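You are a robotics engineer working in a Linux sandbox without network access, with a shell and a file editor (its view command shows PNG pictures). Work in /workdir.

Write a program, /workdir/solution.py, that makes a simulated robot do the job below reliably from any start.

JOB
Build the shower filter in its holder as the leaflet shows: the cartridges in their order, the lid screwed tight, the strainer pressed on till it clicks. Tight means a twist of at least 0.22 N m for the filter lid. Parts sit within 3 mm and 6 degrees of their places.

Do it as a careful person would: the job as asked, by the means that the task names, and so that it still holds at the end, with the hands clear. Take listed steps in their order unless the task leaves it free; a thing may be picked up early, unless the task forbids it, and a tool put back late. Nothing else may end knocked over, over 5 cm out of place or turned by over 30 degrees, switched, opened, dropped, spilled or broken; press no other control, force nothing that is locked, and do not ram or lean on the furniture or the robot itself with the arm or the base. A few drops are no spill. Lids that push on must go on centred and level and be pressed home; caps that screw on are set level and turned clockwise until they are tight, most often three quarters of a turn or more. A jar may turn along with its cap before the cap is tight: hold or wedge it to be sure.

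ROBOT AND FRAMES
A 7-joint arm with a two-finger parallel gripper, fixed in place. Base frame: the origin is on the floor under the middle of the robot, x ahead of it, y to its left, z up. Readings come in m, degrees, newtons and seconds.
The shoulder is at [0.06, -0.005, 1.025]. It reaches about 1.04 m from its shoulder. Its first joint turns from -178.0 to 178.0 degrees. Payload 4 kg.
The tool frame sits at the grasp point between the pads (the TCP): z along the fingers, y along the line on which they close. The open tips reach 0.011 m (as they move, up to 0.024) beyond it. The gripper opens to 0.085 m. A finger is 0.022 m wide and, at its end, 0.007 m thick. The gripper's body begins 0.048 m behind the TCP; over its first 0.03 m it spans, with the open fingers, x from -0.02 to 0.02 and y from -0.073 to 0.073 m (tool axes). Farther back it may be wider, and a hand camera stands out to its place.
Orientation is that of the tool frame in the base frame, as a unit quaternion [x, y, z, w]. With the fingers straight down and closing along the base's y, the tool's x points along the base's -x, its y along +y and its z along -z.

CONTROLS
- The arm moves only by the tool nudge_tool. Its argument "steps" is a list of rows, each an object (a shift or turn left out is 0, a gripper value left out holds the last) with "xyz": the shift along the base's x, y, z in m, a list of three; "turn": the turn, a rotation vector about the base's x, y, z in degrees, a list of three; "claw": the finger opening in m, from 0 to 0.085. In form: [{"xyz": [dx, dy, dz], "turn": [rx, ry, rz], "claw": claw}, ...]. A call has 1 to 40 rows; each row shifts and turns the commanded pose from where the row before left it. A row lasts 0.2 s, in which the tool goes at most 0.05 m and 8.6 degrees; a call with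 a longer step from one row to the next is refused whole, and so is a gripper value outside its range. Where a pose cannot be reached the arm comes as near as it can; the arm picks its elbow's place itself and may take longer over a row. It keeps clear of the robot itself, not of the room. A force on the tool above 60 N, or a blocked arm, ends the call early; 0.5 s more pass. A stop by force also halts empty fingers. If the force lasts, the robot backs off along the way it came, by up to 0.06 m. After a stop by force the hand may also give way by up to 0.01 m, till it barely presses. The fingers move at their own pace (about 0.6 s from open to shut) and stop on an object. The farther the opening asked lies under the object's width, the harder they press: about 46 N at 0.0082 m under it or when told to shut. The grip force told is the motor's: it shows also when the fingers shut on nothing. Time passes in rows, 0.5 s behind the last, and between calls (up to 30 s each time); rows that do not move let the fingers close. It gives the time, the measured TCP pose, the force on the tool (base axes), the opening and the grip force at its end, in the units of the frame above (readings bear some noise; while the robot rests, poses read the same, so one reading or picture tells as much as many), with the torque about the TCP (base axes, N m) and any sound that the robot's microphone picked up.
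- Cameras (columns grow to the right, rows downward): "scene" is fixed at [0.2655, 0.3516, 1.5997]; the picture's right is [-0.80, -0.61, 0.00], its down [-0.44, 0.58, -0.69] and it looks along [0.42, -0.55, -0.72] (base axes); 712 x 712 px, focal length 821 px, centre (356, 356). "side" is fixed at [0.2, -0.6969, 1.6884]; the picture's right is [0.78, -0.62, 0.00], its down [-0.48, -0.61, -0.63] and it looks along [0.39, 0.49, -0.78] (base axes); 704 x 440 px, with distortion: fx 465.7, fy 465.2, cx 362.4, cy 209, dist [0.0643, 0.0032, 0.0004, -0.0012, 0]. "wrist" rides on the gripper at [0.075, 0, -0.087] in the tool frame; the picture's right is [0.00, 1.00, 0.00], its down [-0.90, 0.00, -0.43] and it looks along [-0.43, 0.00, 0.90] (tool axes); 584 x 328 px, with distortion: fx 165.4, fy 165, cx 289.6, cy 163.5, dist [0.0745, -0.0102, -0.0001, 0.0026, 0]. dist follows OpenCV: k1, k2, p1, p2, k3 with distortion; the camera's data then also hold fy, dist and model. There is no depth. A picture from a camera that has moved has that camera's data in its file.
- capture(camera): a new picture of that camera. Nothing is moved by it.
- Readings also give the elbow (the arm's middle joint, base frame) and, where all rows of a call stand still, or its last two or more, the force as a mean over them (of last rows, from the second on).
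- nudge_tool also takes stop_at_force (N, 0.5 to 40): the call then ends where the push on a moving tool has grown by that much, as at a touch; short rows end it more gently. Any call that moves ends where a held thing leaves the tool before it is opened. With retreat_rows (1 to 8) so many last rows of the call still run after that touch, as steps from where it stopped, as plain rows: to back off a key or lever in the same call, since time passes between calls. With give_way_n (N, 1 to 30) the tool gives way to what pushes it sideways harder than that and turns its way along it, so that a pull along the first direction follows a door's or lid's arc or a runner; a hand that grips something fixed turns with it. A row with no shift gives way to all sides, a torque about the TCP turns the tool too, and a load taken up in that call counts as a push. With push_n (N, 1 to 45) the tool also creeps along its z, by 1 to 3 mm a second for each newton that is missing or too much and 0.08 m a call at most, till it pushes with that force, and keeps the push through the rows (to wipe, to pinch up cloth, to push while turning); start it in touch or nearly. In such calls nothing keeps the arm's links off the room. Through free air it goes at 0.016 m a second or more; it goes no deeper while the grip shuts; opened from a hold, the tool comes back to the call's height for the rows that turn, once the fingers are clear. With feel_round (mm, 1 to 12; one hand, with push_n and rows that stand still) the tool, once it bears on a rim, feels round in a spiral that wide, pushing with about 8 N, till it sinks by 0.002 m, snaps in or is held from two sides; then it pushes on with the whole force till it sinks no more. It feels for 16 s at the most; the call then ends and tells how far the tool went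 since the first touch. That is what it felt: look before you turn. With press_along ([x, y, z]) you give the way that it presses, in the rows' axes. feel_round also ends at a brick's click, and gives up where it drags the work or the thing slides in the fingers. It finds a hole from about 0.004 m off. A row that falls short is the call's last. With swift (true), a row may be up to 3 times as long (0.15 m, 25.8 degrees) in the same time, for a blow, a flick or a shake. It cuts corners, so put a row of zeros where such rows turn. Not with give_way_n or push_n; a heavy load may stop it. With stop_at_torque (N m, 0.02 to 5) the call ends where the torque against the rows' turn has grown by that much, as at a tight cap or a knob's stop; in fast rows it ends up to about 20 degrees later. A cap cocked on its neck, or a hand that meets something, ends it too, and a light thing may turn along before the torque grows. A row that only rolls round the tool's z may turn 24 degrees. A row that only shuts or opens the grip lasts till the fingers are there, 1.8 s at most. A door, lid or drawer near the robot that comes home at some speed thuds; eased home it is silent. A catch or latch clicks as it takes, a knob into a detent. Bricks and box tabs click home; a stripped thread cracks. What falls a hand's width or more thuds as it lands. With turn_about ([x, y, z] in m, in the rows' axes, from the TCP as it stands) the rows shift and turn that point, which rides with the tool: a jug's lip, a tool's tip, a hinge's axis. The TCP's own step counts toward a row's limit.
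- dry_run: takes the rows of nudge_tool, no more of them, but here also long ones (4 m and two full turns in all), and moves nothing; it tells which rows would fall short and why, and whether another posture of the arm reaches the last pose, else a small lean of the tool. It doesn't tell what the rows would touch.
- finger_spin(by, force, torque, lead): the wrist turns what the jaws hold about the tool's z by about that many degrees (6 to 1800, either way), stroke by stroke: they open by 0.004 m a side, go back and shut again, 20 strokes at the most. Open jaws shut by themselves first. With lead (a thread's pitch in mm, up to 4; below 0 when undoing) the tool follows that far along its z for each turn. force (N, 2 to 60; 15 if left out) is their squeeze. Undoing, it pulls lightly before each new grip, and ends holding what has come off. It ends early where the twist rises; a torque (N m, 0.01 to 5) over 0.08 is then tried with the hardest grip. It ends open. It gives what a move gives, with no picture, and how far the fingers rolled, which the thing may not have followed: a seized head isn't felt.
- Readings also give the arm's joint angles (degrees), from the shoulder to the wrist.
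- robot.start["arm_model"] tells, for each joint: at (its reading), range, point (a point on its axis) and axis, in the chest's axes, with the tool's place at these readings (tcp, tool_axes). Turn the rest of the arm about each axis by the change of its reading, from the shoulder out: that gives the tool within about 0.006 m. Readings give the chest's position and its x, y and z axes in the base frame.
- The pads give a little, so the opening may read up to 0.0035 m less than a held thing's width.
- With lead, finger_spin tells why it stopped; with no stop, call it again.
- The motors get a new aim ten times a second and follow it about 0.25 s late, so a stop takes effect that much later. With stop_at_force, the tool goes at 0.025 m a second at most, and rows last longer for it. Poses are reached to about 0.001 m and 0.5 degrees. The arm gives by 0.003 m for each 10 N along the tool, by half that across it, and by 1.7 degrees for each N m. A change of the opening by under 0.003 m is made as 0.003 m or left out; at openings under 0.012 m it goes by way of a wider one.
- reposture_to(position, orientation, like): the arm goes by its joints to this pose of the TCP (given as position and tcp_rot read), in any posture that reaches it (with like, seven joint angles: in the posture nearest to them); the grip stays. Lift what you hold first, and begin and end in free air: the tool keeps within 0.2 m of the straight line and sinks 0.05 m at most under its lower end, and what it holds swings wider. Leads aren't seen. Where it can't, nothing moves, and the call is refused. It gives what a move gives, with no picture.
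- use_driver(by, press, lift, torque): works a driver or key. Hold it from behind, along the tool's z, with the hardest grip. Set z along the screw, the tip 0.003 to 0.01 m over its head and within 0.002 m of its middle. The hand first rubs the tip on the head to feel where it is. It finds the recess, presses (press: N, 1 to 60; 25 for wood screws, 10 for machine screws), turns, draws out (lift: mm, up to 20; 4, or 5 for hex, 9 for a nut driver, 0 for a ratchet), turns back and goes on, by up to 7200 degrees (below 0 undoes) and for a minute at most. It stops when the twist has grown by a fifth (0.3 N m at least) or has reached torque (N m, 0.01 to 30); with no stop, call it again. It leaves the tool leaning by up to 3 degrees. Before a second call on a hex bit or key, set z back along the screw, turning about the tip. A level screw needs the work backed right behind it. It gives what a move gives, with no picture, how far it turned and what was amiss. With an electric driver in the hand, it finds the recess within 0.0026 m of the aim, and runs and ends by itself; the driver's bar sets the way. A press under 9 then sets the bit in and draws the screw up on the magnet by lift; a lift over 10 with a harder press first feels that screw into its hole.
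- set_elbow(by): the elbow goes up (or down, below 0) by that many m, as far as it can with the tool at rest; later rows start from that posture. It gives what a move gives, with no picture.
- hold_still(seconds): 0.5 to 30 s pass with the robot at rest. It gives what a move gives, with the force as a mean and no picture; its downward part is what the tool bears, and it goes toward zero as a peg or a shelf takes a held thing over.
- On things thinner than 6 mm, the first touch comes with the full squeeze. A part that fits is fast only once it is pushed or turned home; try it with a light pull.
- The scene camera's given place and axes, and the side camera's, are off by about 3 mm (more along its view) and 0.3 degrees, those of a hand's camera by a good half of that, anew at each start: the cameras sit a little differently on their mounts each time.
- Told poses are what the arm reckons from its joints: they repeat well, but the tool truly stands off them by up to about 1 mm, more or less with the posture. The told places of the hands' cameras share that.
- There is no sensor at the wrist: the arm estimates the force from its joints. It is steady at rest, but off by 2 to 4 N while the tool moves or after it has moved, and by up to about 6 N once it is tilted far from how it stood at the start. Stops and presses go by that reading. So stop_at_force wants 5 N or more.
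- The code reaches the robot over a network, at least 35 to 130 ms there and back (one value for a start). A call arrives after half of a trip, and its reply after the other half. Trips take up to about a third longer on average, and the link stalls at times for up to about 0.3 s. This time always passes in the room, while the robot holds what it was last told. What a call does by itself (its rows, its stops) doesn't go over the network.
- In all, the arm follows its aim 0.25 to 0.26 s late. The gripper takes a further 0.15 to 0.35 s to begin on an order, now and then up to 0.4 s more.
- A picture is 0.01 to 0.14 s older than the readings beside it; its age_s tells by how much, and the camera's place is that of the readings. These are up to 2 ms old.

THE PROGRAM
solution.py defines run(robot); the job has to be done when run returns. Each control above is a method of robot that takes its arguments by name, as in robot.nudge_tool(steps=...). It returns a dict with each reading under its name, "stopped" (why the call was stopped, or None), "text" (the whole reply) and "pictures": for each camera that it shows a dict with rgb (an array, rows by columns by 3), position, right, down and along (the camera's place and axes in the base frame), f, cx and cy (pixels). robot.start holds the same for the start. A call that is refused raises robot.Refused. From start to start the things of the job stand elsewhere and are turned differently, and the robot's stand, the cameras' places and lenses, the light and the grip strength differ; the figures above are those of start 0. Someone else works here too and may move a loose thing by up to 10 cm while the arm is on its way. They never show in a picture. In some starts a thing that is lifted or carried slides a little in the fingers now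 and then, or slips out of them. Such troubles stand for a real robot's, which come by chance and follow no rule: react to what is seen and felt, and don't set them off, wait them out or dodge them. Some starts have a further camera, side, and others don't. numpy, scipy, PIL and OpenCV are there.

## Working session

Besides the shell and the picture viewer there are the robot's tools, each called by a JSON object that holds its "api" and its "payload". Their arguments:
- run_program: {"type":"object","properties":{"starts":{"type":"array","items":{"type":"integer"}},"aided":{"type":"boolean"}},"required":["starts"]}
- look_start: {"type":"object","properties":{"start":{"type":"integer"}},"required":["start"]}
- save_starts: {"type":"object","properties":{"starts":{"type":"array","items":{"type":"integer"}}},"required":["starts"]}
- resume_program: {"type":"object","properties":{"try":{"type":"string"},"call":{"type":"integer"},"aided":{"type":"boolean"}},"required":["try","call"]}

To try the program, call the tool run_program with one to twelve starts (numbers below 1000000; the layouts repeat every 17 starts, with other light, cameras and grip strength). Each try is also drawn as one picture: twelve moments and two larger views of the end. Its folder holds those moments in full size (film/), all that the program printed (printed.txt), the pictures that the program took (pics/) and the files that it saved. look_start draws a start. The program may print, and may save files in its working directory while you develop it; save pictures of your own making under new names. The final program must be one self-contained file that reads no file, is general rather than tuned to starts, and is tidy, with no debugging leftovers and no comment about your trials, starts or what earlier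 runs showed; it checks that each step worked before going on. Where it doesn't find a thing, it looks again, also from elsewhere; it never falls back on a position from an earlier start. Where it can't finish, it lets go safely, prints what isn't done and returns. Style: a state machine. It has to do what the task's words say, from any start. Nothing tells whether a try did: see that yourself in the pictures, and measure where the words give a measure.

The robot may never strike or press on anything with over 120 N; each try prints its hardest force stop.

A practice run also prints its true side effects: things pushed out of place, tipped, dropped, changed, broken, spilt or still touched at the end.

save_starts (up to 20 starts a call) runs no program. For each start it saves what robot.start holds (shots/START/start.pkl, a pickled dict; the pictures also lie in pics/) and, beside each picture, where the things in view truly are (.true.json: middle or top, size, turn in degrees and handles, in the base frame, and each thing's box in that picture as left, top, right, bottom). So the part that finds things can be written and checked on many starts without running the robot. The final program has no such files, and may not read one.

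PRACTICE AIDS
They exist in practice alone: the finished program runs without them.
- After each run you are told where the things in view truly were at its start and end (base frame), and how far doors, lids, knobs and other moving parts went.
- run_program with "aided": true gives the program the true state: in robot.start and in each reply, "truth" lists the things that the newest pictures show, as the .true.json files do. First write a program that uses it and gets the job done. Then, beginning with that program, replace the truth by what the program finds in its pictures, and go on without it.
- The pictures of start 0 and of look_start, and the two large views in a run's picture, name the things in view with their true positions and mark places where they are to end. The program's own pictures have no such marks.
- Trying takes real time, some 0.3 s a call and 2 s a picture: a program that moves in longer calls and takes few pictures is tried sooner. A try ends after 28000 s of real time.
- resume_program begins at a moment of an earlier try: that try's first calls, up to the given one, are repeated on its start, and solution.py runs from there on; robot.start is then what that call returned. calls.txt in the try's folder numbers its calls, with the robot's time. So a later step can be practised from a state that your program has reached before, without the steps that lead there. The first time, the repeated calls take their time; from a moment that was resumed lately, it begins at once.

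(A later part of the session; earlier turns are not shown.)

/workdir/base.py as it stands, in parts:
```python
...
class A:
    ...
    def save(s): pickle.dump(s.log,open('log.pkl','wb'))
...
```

{"api": "run_program", "payload": {"starts": [510,511,512,513,514,515,516,517,518,519,520,521]}}

```text
start 510: the program ran to its end; ended at 643 s after 432 calls; force stops 0; side effects: none; picture: runs/054_start510/film.png
truly, at the start (base frame, m): red seal middle [0.725, -0.13, 0.819], turned -97.0 degrees; white filter cartridge middle [0.581, -0.333, 0.818], turned 26.0 degrees; black filter cartridge middle [0.673, 0.123, 0.818], turned -164.0 degrees; orange filter cartridge middle [0.642, -0.636, 0.818], turned 112.0 degrees; clear sleeve middle [0.748, 0.105, 0.844], turned -113.0 degrees; filter lid middle [0.593, -0.223, 0.825], turned 74.0 degrees; blue strainer middle [0.669, -0.346, 0.816], turned 79.0 degrees
truly, at the end (base frame, m): red seal middle [0.669, -0.275, 0.841], turned -166.0 degrees; white filter cartridge middle [0.668, -0.275, 0.859], turned -47.0 degrees; black filter cartridge middle [0.668, -0.275, 0.879], turned 163.0 degrees; orange filter cartridge middle [0.668, -0.275, 0.899], turned 99.0 degrees; clear sleeve middle [0.668, -0.275, 0.88], turned -158.0 degrees; filter lid middle [0.668, -0.275, 0.929], turned -42.0 degrees; blue strainer middle [0.668, -0.275, 0.941], turned -23.0 degrees; filter foot middle [0.668, -0.275, 0.868], turned -99.0 degrees; filter work board middle [0.653, -0.273, 0.812], turned -96.0 degrees; filter leaflet middle [0.87, -0.298, 0.933], turned -96.0 degrees; dabber dish middle [0.796, -0.576, 0.89], slid to -0.0 (shut 0.0, open 0.004)
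truly, parts that move: dabber dish slides from 0 (shut) to 4 (open) mm: -0 at the start, -0 to -0 on the way, -0 at the end; nail care drawer slides from 0 (shut) to 425 (open) mm: 0 at the start, 0 to 0 on the way, 0 at the end; wax warmer dial turns from 0 (shut) to 140 (open) degrees: 0 at the start, 0 to 0 on the way, 0 at the end; roller set lid turns from 0 (shut) to 92 (open) degrees: -0 at the start, -0 to -0 on the way, -0 at the end; makeup drawer slides from 0 (shut) to 425 (open) mm: 0 at the start, 0 to 0 on the way, 0 at the end; sanitizer start button slides from 0 (shut) to 2 (open) mm: -0 at the start, -0 to -0 on the way, -0 at the end; wax warmer lid turns from 0 (shut) to 100 (open) degrees: -0 at the start, -0 to -0 on the way, -0 at the end
The shower filter is built.

start 511: the program ran to its end; ended at 590 s after 414 calls; force stops 0; side effects: none; picture: runs/054_start511/film.png
truly, at the start (base frame, m): red seal middle [0.686, 0.02, 0.819], turned -96.0 degrees; white filter cartridge middle [0.569, -0.192, 0.818], turned -14.0 degrees; black filter cartridge middle [0.579, 0.064, 0.818], turned -27.0 degrees; orange filter cartridge middle [0.517, -0.101, 0.818], turned 168.0 degrees; clear sleeve middle [0.699, 0.162, 0.844], turned 22.0 degrees; filter lid middle [0.613, -0.416, 0.825], turned 163.0 degrees; blue strainer middle [0.547, -0.272, 0.816], turned 94.0 degrees
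truly, at the end (base frame, m): red seal middle [0.632, -0.126, 0.841], turned -155.0 degrees; white filter cartridge middle [0.632, -0.125, 0.859], turned -26.0 degrees; black filter cartridge middle [0.632, -0.126, 0.879], turned 41.0 degrees; orange filter cartridge middle [0.632, -0.126, 0.899], turned 156.0 degrees; clear sleeve middle [0.631, -0.126, 0.88], turned 68.0 degrees; filter lid middle [0.631, -0.126, 0.929], turned 153.0 degrees; blue strainer middle [0.631, -0.126, 0.941], turned 113.0 degrees; filter foot middle [0.631, -0.126, 0.868], turned -99.0 degrees; filter work board middle [0.616, -0.124, 0.812], turned -96.0 degrees; filter leaflet middle [0.834, -0.146, 0.933], turned -96.0 degrees
truly, parts that move: dabber dish slides from 0 (shut) to 4 (open) mm: -0 at the start, -0 to -0 on the way, -0 at the end; nail care drawer slides from 0 (shut) to 425 (open) mm: 0 at the start, 0 to 0 on the way, 0 at the end; wax warmer dial turns from 0 (shut) to 140 (open) degrees: 0 at the start, 0 to 0 on the way, 0 at the end; roller set lid turns from 0 (shut) to 92 (open) degrees: -0 at the start, -0 to -0 on the way, -0 at the end; sanitizer start button slides from 0 (shut) to 2 (open) mm: -0 at the start, -0 to -0 on the way, -0 at the end; makeup drawer slides from 0 (shut) to 425 (open) mm: 0 at the start, 0 to 0 on the way, 0 at the end
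The shower filter is built.

start 512: the program ran to its end; ended at 653 s after 440 calls; force stops 0; side effects: none; picture: runs/054_start512/film.png
truly, at the start (base frame, m): red seal middle [0.628, 0.018, 0.819], turned -95.0 degrees; white filter cartridge middle [0.448, -0.251, 0.818], turned 9.0 degrees; black filter cartridge middle [0.555, -0.032, 0.818], turned 116.0 degrees; orange filter cartridge middle [0.534, -0.434, 0.818], turned 97.0 degrees; clear sleeve middle [0.672, 0.17, 0.844], turned 146.0 degrees; filter lid middle [0.547, -0.349, 0.825], turned 159.0 degrees; blue strainer middle [0.555, -0.516, 0.816], turned 53.0 degrees; spare toothbrush head middle [0.752, 0.158, 0.838], turned -95.0 degrees; spare toothbrush head middle [0.749, 0.128, 0.838], turned -95.0 degrees; tweezers middle [0.769, 0.232, 0.803], turned -15.0 degrees; pacifier middle [0.778, 0.341, 0.823], turned -95.0 degrees; filter foot middle [0.575, -0.127, 0.868], turned -95.0 degrees
truly, at the end (base frame, m): red seal middle [0.576, -0.127, 0.841], turned -38.0 degrees; white filter cartridge middle [0.575, -0.127, 0.859], turned 17.0 degrees; black filter cartridge middle [0.575, -0.127, 0.879], turned -167.0 degrees; orange filter cartridge middle [0.575, -0.127, 0.899], turned 95.0 degrees; clear sleeve middle [0.575, -0.127, 0.88], turned -168.0 degrees; filter lid middle [0.575, -0.127, 0.929], turned 147.0 degrees; blue strainer middle [0.575, -0.127, 0.941], turned 93.0 degrees; filter foot middle [0.575, -0.127, 0.868], turned -98.0 degrees; filter work board middle [0.56, -0.126, 0.812], turned -95.0 degrees; filter leaflet middle [0.778, -0.146, 0.933], turned -95.0 degrees; dabber dish middle [0.71, -0.426, 0.89], slid to -0.0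 (shut 0.0, open 0.004)
truly, parts that move: dabber dish slides from 0 (shut) to 4 (open) mm: -0 at the start, -0 to -0 on the way, -0 at the end; nail care drawer slides from 0 (shut) to 425 (open) mm: 0 at the start, 0 to 0 on the way, 0 at the end; roller set switch turns from -11 (shut) to 11 (open) degrees: -11 at the start, -11 to -11 on the way, -11 at the end; roller set lid turns from 0 (shut) to 92 (open) degrees: -0 at the start, -0 to -0 on the way, -0 at the end; makeup drawer slides from 0 (shut) to 425 (open) mm: 0 at the start, 0 to 0 on the way, 0 at the end; sanitizer start button slides from 0 (shut) to 2 (open) mm: -0 at the start, -0 to -0 on the way, -0 at the end
The shower filter is built.

start 513: the program ran to its end; ended at 667 s after 441 calls; force stops 0; side effects: none; picture: runs/054_start513/film.png
truly, at the start (base frame, m): red seal middle [0.697, -0.069, 0.819], turned -94.0 degrees; white filter cartridge middle [0.587, -0.107, 0.818], turned 43.0 degrees; black filter cartridge middle [0.742, 0.192, 0.818], turned -17.0 degrees; orange filter cartridge middle [0.579, -0.404, 0.818], turned -149.0 degrees; clear sleeve middle [0.552, 0.001, 0.844], turned 56.0 degrees; filter lid middle [0.575, -0.477, 0.825], turned 5.0 degrees; blue strainer middle [0.554, -0.305, 0.816], turned -22.0 degrees
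truly, at the end (base frame, m): red seal middle [0.647, -0.216, 0.841], turned -33.0 degrees; white filter cartridge middle [0.647, -0.216, 0.859], turned 33.0 degrees; black filter cartridge middle [0.647, -0.217, 0.879], turned 13.0 degrees; orange filter cartridge middle [0.647, -0.217, 0.899], turned -50.0 degrees; clear sleeve middle [0.647, -0.215, 0.88], turned 115.0 degrees; filter lid middle [0.647, -0.216, 0.929], turned -15.0 degrees; blue strainer middle [0.647, -0.216, 0.941], turned -11.0 degrees; filter foot middle [0.647, -0.216, 0.868], turned -94.0 degrees; filter work board middle [0.632, -0.215, 0.812], turned -94.0 degrees; filter leaflet middle [0.85, -0.23, 0.933], turned -94.0 degrees; dabber dish middle [0.787, -0.512, 0.89], slid to -0.0 (shut 0.0, open 0.004)
truly, parts that move: dabber dish slides from 0 (shut) to 4 (open) mm: -0 at the start, -0 to -0 on the way, -0 at the end; nail care drawer slides from 0 (shut) to 425 (open) mm: 0 at the start, 0 to 0 on the way, 0 at the end; roller set switch turns from -11 (shut) to 11 (open) degrees: -11 at the start, -11 to -11 on the way, -11 at the end; roller set lid turns from 0 (shut) to 92 (open) degrees: -0 at the start, -0 to -0 on the way, -0 at the end; makeup drawer slides from 0 (shut) to 425 (open) mm: 0 at the start, 0 to 0 on the way, 0 at the end; sanitizer start button slides from 0 (shut) to 2 (open) mm: -0 at the start, -0 to -0 on the way, -0 at the end; hair styling drawer slides from 0 (shut) to 425 (open) mm: 0 at the start, 0 to 0 on the way, 0 at the end
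The shower filter is built.

start 514: the program ran to its end; ended at 653 s after 428 calls; force stops 0; side effects: none; picture: runs/054_start514/film.png
truly, at the start (base frame, m): red seal middle [0.574, -0.068, 0.819], turned -94.0 degrees; white filter cartridge middle [0.562, -0.557, 0.818], turned 15.0 degrees; black filter cartridge middle [0.481, 0.14, 0.818], turned 133.0 degrees; orange filter cartridge middle [0.475, -0.416, 0.818], turned -11.0 degrees; clear sleeve middle [0.452, -0.102, 0.844], turned -134.0 degrees; filter lid middle [0.398, -0.518, 0.825], turned 96.0 degrees; blue strainer middle [0.494, -0.541, 0.816], turned -111.0 degrees; spare toothbrush head middle [0.695, 0.074, 0.838], turned -94.0 degrees; spare toothbrush head middle [0.693, 0.045, 0.838], turned -94.0 degrees; tweezers middle [0.709, 0.149, 0.803], turned -14.0 degrees; pacifier middle [0.716, 0.258, 0.823], turned -94.0 degrees
truly, at the end (base frame, m): red seal middle [0.525, -0.216, 0.841], turned -58.0 degrees; white filter cartridge middle [0.525, -0.215, 0.859], turned 32.0 degrees; black filter cartridge middle [0.524, -0.216, 0.879], turned -171.0 degrees; orange filter cartridge middle [0.524, -0.216, 0.899], turned -13.0 degrees; clear sleeve middle [0.525, -0.215, 0.88], turned -169.0 degrees; filter lid middle [0.525, -0.215, 0.929], turned 70.0 degrees; blue strainer middle [0.525, -0.215, 0.941], turned -91.0 degrees; filter foot middle [0.525, -0.215, 0.868], turned -96.0 degrees; filter work board middle [0.51, -0.214, 0.812], turned -94.0 degrees; filter leaflet middle [0.728, -0.228, 0.933], turned -94.0 degrees
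truly, parts that move: dabber dish slides from 0 (shut) to 4 (open) mm: -0 at the start, -0 to -0 on the way, -0 at the end; nail care drawer slides from 0 (shut) to 425 (open) mm: 0 at the start, 0 to 0 on the way, 0 at the end; wax warmer dial turns from 0 (shut) to 140 (open) degrees: 0 at the start, 0 to 0 on the way, 0 at the end; sanitizer start button slides from 0 (shut) to 2 (open) mm: -0 at the start, -0 to -0 on the way, -0 at the end; roller set lid turns from 0 (shut) to 92 (open) degrees: -0 at the start, -0 to -0 on the way, -0 at the end; makeup drawer slides from 0 (shut) to 425 (open) mm: 0 at the start, 0 to 0 on the way, 0 at the end
The shower filter is built.

start 515: the program ran to its end; ended at 670 s after 428 calls; force stops 0; side effects: none; picture: runs/054_start515/film.png
truly, at the start (base frame, m): red seal middle [0.615, 0.044, 0.819], turned -88.0 degrees; white filter cartridge middle [0.504, -0.242, 0.818], turned -59.0 degrees; black filter cartridge middle [0.462, -0.015, 0.818], turned -169.0 degrees; orange filter cartridge middle [0.57, -0.519, 0.818], turned -17.0 degrees; clear sleeve middle [0.495, 0.083, 0.844], turned -25.0 degrees; filter lid middle [0.51, -0.342, 0.825], turned -73.0 degrees; blue strainer middle [0.505, -0.148, 0.816], turned -172.0 degrees; filter foot middle [0.58, -0.107, 0.868], turned -88.0 degrees; filter work board middle [0.565, -0.108, 0.812], turned -88.0 degrees; filter leaflet middle [0.783, -0.1, 0.933], turned -88.0 degrees; dabber dish middle [0.75, -0.387, 0.89], slid to -0.0 (shut 0.0, open 0.004)
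truly, at the end (base frame, m): red seal middle [0.581, -0.107, 0.841], turned 1.0 degrees; white filter cartridge middle [0.58, -0.107, 0.859], turned -43.0 degrees; black filter cartridge middle [0.58, -0.108, 0.879], turned 148.0 degrees; orange filter cartridge middle [0.579, -0.107, 0.899], turned 10.0 degrees; clear sleeve middle [0.58, -0.107, 0.88], turned 51.0 degrees; filter lid middle [0.58, -0.107, 0.929], turned -99.0 degrees; blue strainer middle [0.58, -0.107, 0.941], turned -172.0 degrees; filter foot middle [0.58, -0.107, 0.868], turned -91.0 degrees; filter work board middle [0.565, -0.108, 0.812], turned -88.0 degrees; filter leaflet middle [0.783, -0.1, 0.933], turned -88.0 degrees; dabber dish middle [0.75, -0.387, 0.89], slid to -0.0 (shut 0.0, open 0.004)
truly, parts that move: dabber dish slides from 0 (shut) to 4 (open) mm: -0 at the start, -0 to -0 on the way, -0 at the end; nail care drawer slides from 0 (shut) to 425 (open) mm: 0 at the start, 0 to 0 on the way, 0 at the end; wax warmer dial turns from 0 (shut) to 140 (open) degrees: 0 at the start, 0 to 0 on the way, 0 at the end; roller set lid turns from 0 (shut) to 92 (open) degrees: -0 at the start, -0 to -0 on the way, -0 at the end; sanitizer start button slides from 0 (shut) to 2 (open) mm: -0 at the start, -0 to -0 on the way, -0 at the end; makeup drawer slides from 0 (shut) to 425 (open) mm: 0 at the start, 0 to 0 on the way, 0 at the end
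The shower filter is built.

start 516: the program ran to its end; ended at 624 s after 418 calls; force stops 0; side effects: none; picture: runs/054_start516/film.png
truly, at the start (base frame, m): red seal middle [0.611, 0.037, 0.819], turned -93.0 degrees; white filter cartridge middle [0.466, -0.49, 0.818], turned 110.0 degrees; black filter cartridge middle [0.612, 0.302, 0.818], turned -9.0 degrees; orange filter cartridge middle [0.49, -0.287, 0.818], turned 153.0 degrees; clear sleeve middle [0.661, 0.187, 0.844], turned 119.0 degrees; filter lid middle [0.5, -0.219, 0.825], turned -88.0 degrees; blue strainer middle [0.638, -0.422, 0.816], turned 28.0 degrees; filter foot middle [0.562, -0.11, 0.868], turned -93.0 degrees; filter work board middle [0.547, -0.109, 0.812], turned -93.0 degrees; dabber dish middle [0.707, -0.404, 0.89], slid to -0.0 (shut 0.0, open 0.004)
truly, at the end (base frame, m): red seal middle [0.563, -0.11, 0.841], turned -10.0 degrees; white filter cartridge middle [0.563, -0.11, 0.859], turned 136.0 degrees; black filter cartridge middle [0.562, -0.11, 0.879], turned 28.0 degrees; orange filter cartridge middle [0.562, -0.11, 0.899], turned 110.0 degrees; clear sleeve middle [0.562, -0.111, 0.88], turned 164.0 degrees; filter lid middle [0.562, -0.11, 0.929], turned -121.0 degrees; blue strainer middle [0.562, -0.11, 0.941], turned 55.0 degrees; filter foot middle [0.562, -0.11, 0.868], turned -96.0 degrees; filter work board middle [0.547, -0.109, 0.812], turned -93.0 degrees; filter leaflet middle [0.766, -0.122, 0.933], turned -93.0 degrees; dabber dish middle [0.707, -0.404, 0.89], slid to -0.0 (shut 0.0, open 0.004)
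truly, parts that move: dabber dish slides from 0 (shut) to 4 (open) mm: -0 at the start, -0 to -0 on the way, -0 at the end; nail care drawer slides from 0 (shut) to 425 (open) mm: 0 at the start, 0 to 0 on the way, 0 at the end; roller set lid turns from 0 (shut) to 92 (open) degrees: -0 at the start, -0 to -0 on the way, -0 at the end; makeup drawer slides from 0 (shut) to 425 (open) mm: 0 at the start, 0 to 0 on the way, 0 at the end; sanitizer start button slides from 0 (shut) to 2 (open) mm: -0 at the start, -0 to -0 on the way, -0 at the end; wax warmer lid turns from 0 (shut) to 100 (open) degrees: -0 at the start, -0 to -0 on the way, -0 at the end; wax warmer dial turns from 0 (shut) to 140 (open) degrees: 0 at the start, 0 to 0 on the way, 0 at the end
The shower filter is built.

start 517: the program ran to its end; ended at 715 s after 477 calls; force stops 0; side effects: none; picture: runs/054_start517/film.png
truly, at the start (base frame, m): red seal middle [0.679, 0.096, 0.819], turned -89.0 degrees; white filter cartridge middle [0.579, -0.304, 0.818], turned 47.0 degrees; black filter cartridge middle [0.558, 0.291, 0.818], turned -29.0 degrees; orange filter cartridge middle [0.551, -0.216, 0.818], turned 163.0 degrees; clear sleeve middle [0.557, 0.024, 0.844], turned -164.0 degrees; filter lid middle [0.608, -0.388, 0.825], turned -16.0 degrees; blue strainer middle [0.735, -0.351, 0.816], turned 69.0 degrees
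truly, at the end (base frame, m): red seal middle [0.643, -0.056, 0.841], turned -42.0 degrees; white filter cartridge middle [0.643, -0.055, 0.859], turned 159.0 degrees; black filter cartridge middle [0.643, -0.055, 0.879], turned 27.0 degrees; orange filter cartridge middle [0.643, -0.055, 0.899], turned -172.0 degrees; clear sleeve middle [0.643, -0.055, 0.88], turned -160.0 degrees; filter lid middle [0.643, -0.055, 0.929], turned -15.0 degrees; blue strainer middle [0.643, -0.055, 0.941], turned 120.0 degrees; filter foot middle [0.643, -0.055, 0.868], turned -91.0 degrees; filter work board middle [0.628, -0.056, 0.812], turned -89.0 degrees; filter leaflet middle [0.846, -0.05, 0.933], turned -89.0 degrees; dabber dish middle [0.811, -0.336, 0.89], slid to -0.0 (shut 0.0, open 0.004)
truly, parts that move: dabber dish slides from 0 (shut) to 4 (open) mm: -0 at the start, -0 to -0 on the way, -0 at the end; nail care drawer slides from 0 (shut) to 425 (open) mm: 0 at the start, 0 to 0 on the way, 0 at the end; roller set lid turns from 0 (shut) to 92 (open) degrees: -0 at the start, -0 to -0 on the way, -0 at the end; makeup drawer slides from 0 (shut) to 425 (open) mm: 0 at the start, 0 to 0 on the way, 0 at the end; sanitizer start button slides from 0 (shut) to 2 (open) mm: -0 at the start, -0 to -0 on the way, -0 at the end; wax warmer lid turns from 0 (shut) to 100 (open) degrees: -0 at the start, -0 to -0 on the way, -0 at the end; wax warmer dial turns from 0 (shut) to 140 (open) degrees: 0 at the start, 0 to 0 on the way, 0 at the end
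The shower filter is built.

start 518: the program ran to its end; ended at 679 s after 446 calls; force stops 0; side effects: none; picture: runs/054_start518/film.png
truly, at the start (base frame, m): red seal middle [0.727, -0.073, 0.819], turned -92.0 degrees; white filter cartridge middle [0.638, -0.638, 0.818], turned -137.0 degrees; black filter cartridge middle [0.668, 0.129, 0.818], turned 116.0 degrees; orange filter cartridge middle [0.609, -0.24, 0.818], turned -122.0 degrees; clear sleeve middle [0.641, -0.128, 0.844], turned 6.0 degrees; filter lid middle [0.699, -0.476, 0.825], turned 177.0 degrees; blue strainer middle [0.575, -0.406, 0.816], turned 61.0 degrees
truly, at the end (base frame, m): red seal middle [0.683, -0.222, 0.841], turned 30.0 degrees; white filter cartridge middle [0.683, -0.221, 0.859], turned -50.0 degrees; black filter cartridge middle [0.683, -0.222, 0.879], turned -177.0 degrees; orange filter cartridge middle [0.683, -0.222, 0.899], turned -95.0 degrees; clear sleeve middle [0.683, -0.221, 0.88], turned 28.0 degrees; filter lid middle [0.683, -0.222, 0.929], turned 171.0 degrees; blue strainer middle [0.683, -0.222, 0.941], turned 101.0 degrees; filter foot middle [0.683, -0.222, 0.868], turned -94.0 degrees; filter work board middle [0.668, -0.221, 0.812], turned -92.0 degrees; filter leaflet middle [0.887, -0.227, 0.933], turned -92.0 degrees
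truly, parts that move: dabber dish slides from 0 (shut) to 4 (open) mm: -0 at the start, -0 to -0 on the way, -0 at the end; nail care drawer slides from 0 (shut) to 425 (open) mm: 0 at the start, 0 to 0 on the way, 0 at the end; wax warmer lid turns from 0 (shut) to 100 (open) degrees: -0 at the start, -0 to -0 on the way, -0 at the end; sanitizer start button slides from 0 (shut) to 2 (open) mm: -0 at the start, -0 to -0 on the way, -0 at the end; roller set lid turns from 0 (shut) to 92 (open) degrees: -0 at the start, -0 to -0 on the way, -0 at the end; makeup drawer slides from 0 (shut) to 425 (open) mm: 0 at the start, 0 to 0 on the way, 0 at the end; hair styling drawer slides from 0 (shut) to 425 (open) mm: 0 at the start, 0 to 0 on the way, 0 at the end
The shower filter is built.

start 519: the program ran to its end; ended at 648 s after 421 calls; force stops 0; side effects: none; picture: runs/054_start519/film.png
truly, at the start (base frame, m): red seal middle [0.653, 0.106, 0.819], turned -86.0 degrees; white filter cartridge middle [0.594, -0.31, 0.818], turned 128.0 degrees; black filter cartridge middle [0.518, -0.049, 0.818], turned 58.0 degrees; orange filter cartridge middle [0.539, -0.189, 0.818], turned -142.0 degrees; clear sleeve middle [0.519, 0.097, 0.844], turned 125.0 degrees; filter lid middle [0.614, -0.184, 0.825], turned 79.0 degrees; blue strainer middle [0.712, -0.343, 0.816], turned -76.0 degrees; filter foot middle [0.626, -0.047, 0.868], turned -85.0 degrees; filter work board middle [0.611, -0.048, 0.812], turned -85.0 degrees
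truly, at the end (base frame, m): red seal middle [0.627, -0.047, 0.841], turned -25.0 degrees; white filter cartridge middle [0.626, -0.047, 0.859], turned 145.0 degrees; black filter cartridge middle [0.626, -0.047, 0.879], turned 37.0 degrees; orange filter cartridge middle [0.626, -0.047, 0.899], turned -133.0 degrees; clear sleeve middle [0.626, -0.047, 0.88], turned -169.0 degrees; filter lid middle [0.626, -0.047, 0.929], turned 48.0 degrees; blue strainer middle [0.626, -0.047, 0.941], turned -46.0 degrees; filter foot middle [0.626, -0.047, 0.868], turned -88.0 degrees; filter work board middle [0.611, -0.048, 0.812], turned -85.0 degrees; filter leaflet middle [0.829, -0.031, 0.933], turned -85.0 degrees
truly, parts that move: dabber dish slides from 0 (shut) to 4 (open) mm: -0 at the start, -0 to -0 on the way, -0 at the end; nail care drawer slides from 0 (shut) to 425 (open) mm: 0 at the start, 0 to 0 on the way, 0 at the end; wax warmer dial turns from 0 (shut) to 140 (open) degrees: 0 at the start, 0 to 0 on the way, 0 at the end; roller set lid turns from 0 (shut) to 92 (open) degrees: -0 at the start, -0 to -0 on the way, -0 at the end; sanitizer start button slides from 0 (shut) to 2 (open) mm: -0 at the start, -0 to -0 on the way, -0 at the end; makeup drawer slides from 0 (shut) to 425 (open) mm: 0 at the start, 0 to 0 on the way, 0 at the end
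The shower filter is built.

start 520: the program ran to its end; ended at 652 s after 434 calls; force stops 0; side effects: none; picture: runs/054_start520/film.png
truly, at the start (base frame, m): red seal middle [0.615, 0.008, 0.819], turned -85.0 degrees; white filter cartridge middle [0.589, -0.476, 0.818], turned -89.0 degrees; black filter cartridge middle [0.648, 0.256, 0.818], turned 88.0 degrees; orange filter cartridge middle [0.572, -0.279, 0.818], turned 175.0 degrees; clear sleeve middle [0.485, -0.11, 0.844], turned -109.0 degrees; filter lid middle [0.681, -0.487, 0.825], turned -86.0 degrees; blue strainer middle [0.571, -0.399, 0.816], turned 165.0 degrees; filter foot middle [0.589, -0.145, 0.868], turned -85.0 degrees; filter work board middle [0.574, -0.146, 0.812], turned -85.0 degrees; filter leaflet middle [0.792, -0.127, 0.933], turned -85.0 degrees
truly, at the end (base frame, m): red seal middle [0.589, -0.145, 0.841], turned 51.0 degrees; white filter cartridge middle [0.589, -0.145, 0.859], turned -22.0 degrees; black filter cartridge middle [0.589, -0.145, 0.879], turned 156.0 degrees; orange filter cartridge middle [0.589, -0.145, 0.899], turned -117.0 degrees; clear sleeve middle [0.588, -0.145, 0.88], turned -74.0 degrees; filter lid middle [0.589, -0.145, 0.929], turned -50.0 degrees; blue strainer middle [0.589, -0.145, 0.941], turned -115.0 degrees; filter foot middle [0.589, -0.145, 0.868], turned -88.0 degrees; filter work board middle [0.574, -0.146, 0.812], turned -85.0 degrees; filter leaflet middle [0.792, -0.127, 0.933], turned -85.0 degrees
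truly, parts that move: dabber dish slides from 0 (shut) to 4 (open) mm: -0 at the start, -0 to -0 on the way, -0 at the end; nail care drawer slides from 0 (shut) to 425 (open) mm: 0 at the start, 0 to 0 on the way, 0 at the end; wax warmer dial turns from 0 (shut) to 140 (open) degrees: 0 at the start, 0 to 0 on the way, 0 at the end; roller set lid turns from 0 (shut) to 92 (open) degrees: -0 at the start, -0 to -0 on the way, -0 at the end; makeup drawer slides from 0 (shut) to 425 (open) mm: 0 at the start, 0 to 0 on the way, 0 at the end; sanitizer start button slides from 0 (shut) to 2 (open) mm: -0 at the start, -0 to -0 on the way, -0 at the end
The shower filter is built.

start 521: the program ran to its end; ended at 751 s after 495 calls; force stops 0; side effects: none; picture: runs/054_start521/film.png
truly, at the start (base frame, m): red seal middle [0.611, 0.071, 0.819], turned -89.0 degrees; white filter cartridge middle [0.482, -0.459, 0.818], turned 129.0 degrees; black filter cartridge middle [0.496, 0.034, 0.818], turned -146.0 degrees; orange filter cartridge middle [0.564, -0.217, 0.818], turned -78.0 degrees; clear sleeve middle [0.625, 0.31, 0.844], turned -28.0 degrees; filter lid middle [0.653, -0.4, 0.825], turned -159.0 degrees; blue strainer middle [0.639, -0.194, 0.816], turned 153.0 degrees; filter foot middle [0.573, -0.079, 0.868], turned -89.0 degrees; filter work board middle [0.558, -0.079, 0.812], turned -89.0 degrees
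truly, at the end (base frame, m): red seal middle [0.573, -0.08, 0.841], turned -23.0 degrees; white filter cartridge middle [0.573, -0.079, 0.859], turned 156.0 degrees; black filter cartridge middle [0.573, -0.079, 0.879], turned -52.0 degrees; orange filter cartridge middle [0.574, -0.079, 0.899], turned -72.0 degrees; clear sleeve middle [0.573, -0.078, 0.88], turned 3.0 degrees; filter lid middle [0.573, -0.079, 0.929], turned -172.0 degrees; blue strainer middle [0.573, -0.079, 0.941], turned 165.0 degrees; filter foot middle [0.573, -0.079, 0.868], turned -92.0 degrees; filter work board middle [0.558, -0.079, 0.812], turned -89.0 degrees; filter leaflet middle [0.776, -0.076, 0.933], turned -89.0 degrees; dabber dish middle [0.738, -0.362, 0.89], slid to -0.0 (shut 0.0, open 0.004)
truly, parts that move: dabber dish slides from 0 (shut) to 4 (open) mm: -0 at the start, -0 to -0 on the way, -0 at the end; nail care drawer slides from 0 (shut) to 425 (open) mm: 0 at the start, 0 to 0 on the way, 0 at the end; wax warmer dial turns from 0 (shut) to 140 (open) degrees: 0 at the start, 0 to 0 on the way, 0 at the end; roller set lid turns from 0 (shut) to 92 (open) degrees: -0 at the start, -0 to -0 on the way, -0 at the end; makeup drawer slides from 0 (shut) to 425 (open) mm: 0 at the start, 0 to 0 on the way, 0 at the end; sanitizer start button slides from 0 (shut) to 2 (open) mm: -0 at the start, -0 to -0 on the way, -0 at the end; wax warmer lid turns from 0 (shut) to 100 (open) degrees: -0 at the start, -0 to -0 on the way, -0 at the end
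The shower filter is built.
```

```bash
cd /workdir && cat > mw.py <<'E'
import sys,glob
from PIL import Image, ImageDraw
fs=[]
for d in sys.argv[1:]:
    g=sorted(glob.glob(f'runs/{d}/pics/*_wrist.png'))[10:]; fs+=g+[None]*(-len(g)%14)
W=Image.new('RGB',(130*14,100*(len(fs)//14)))
for i,f in enumerate(fs):
    if f:
        im=Image.open(f).convert('RGB').crop((192,110,387,260)).resize((130,100)); ImageDraw.Draw(im).text((2,2),f[-13:-10],fill='yellow'); W.paste(im,(130*(i%14),100*(i//14)))
W.save('/tmp/mw.png')
E
python3 mw.py 054_start517 054_start521; for d in runs/054_*; do echo -n "${d##*start}: $(grep -c capture $d/calls.txt); "; done
```

```text
510: 41; 511: 41; 512: 46; 513: 43; 514: 41; 515: 42; 516: 41; 517: 50; 518: 44; 519: 41; 520: 41; 521: 53; 
```

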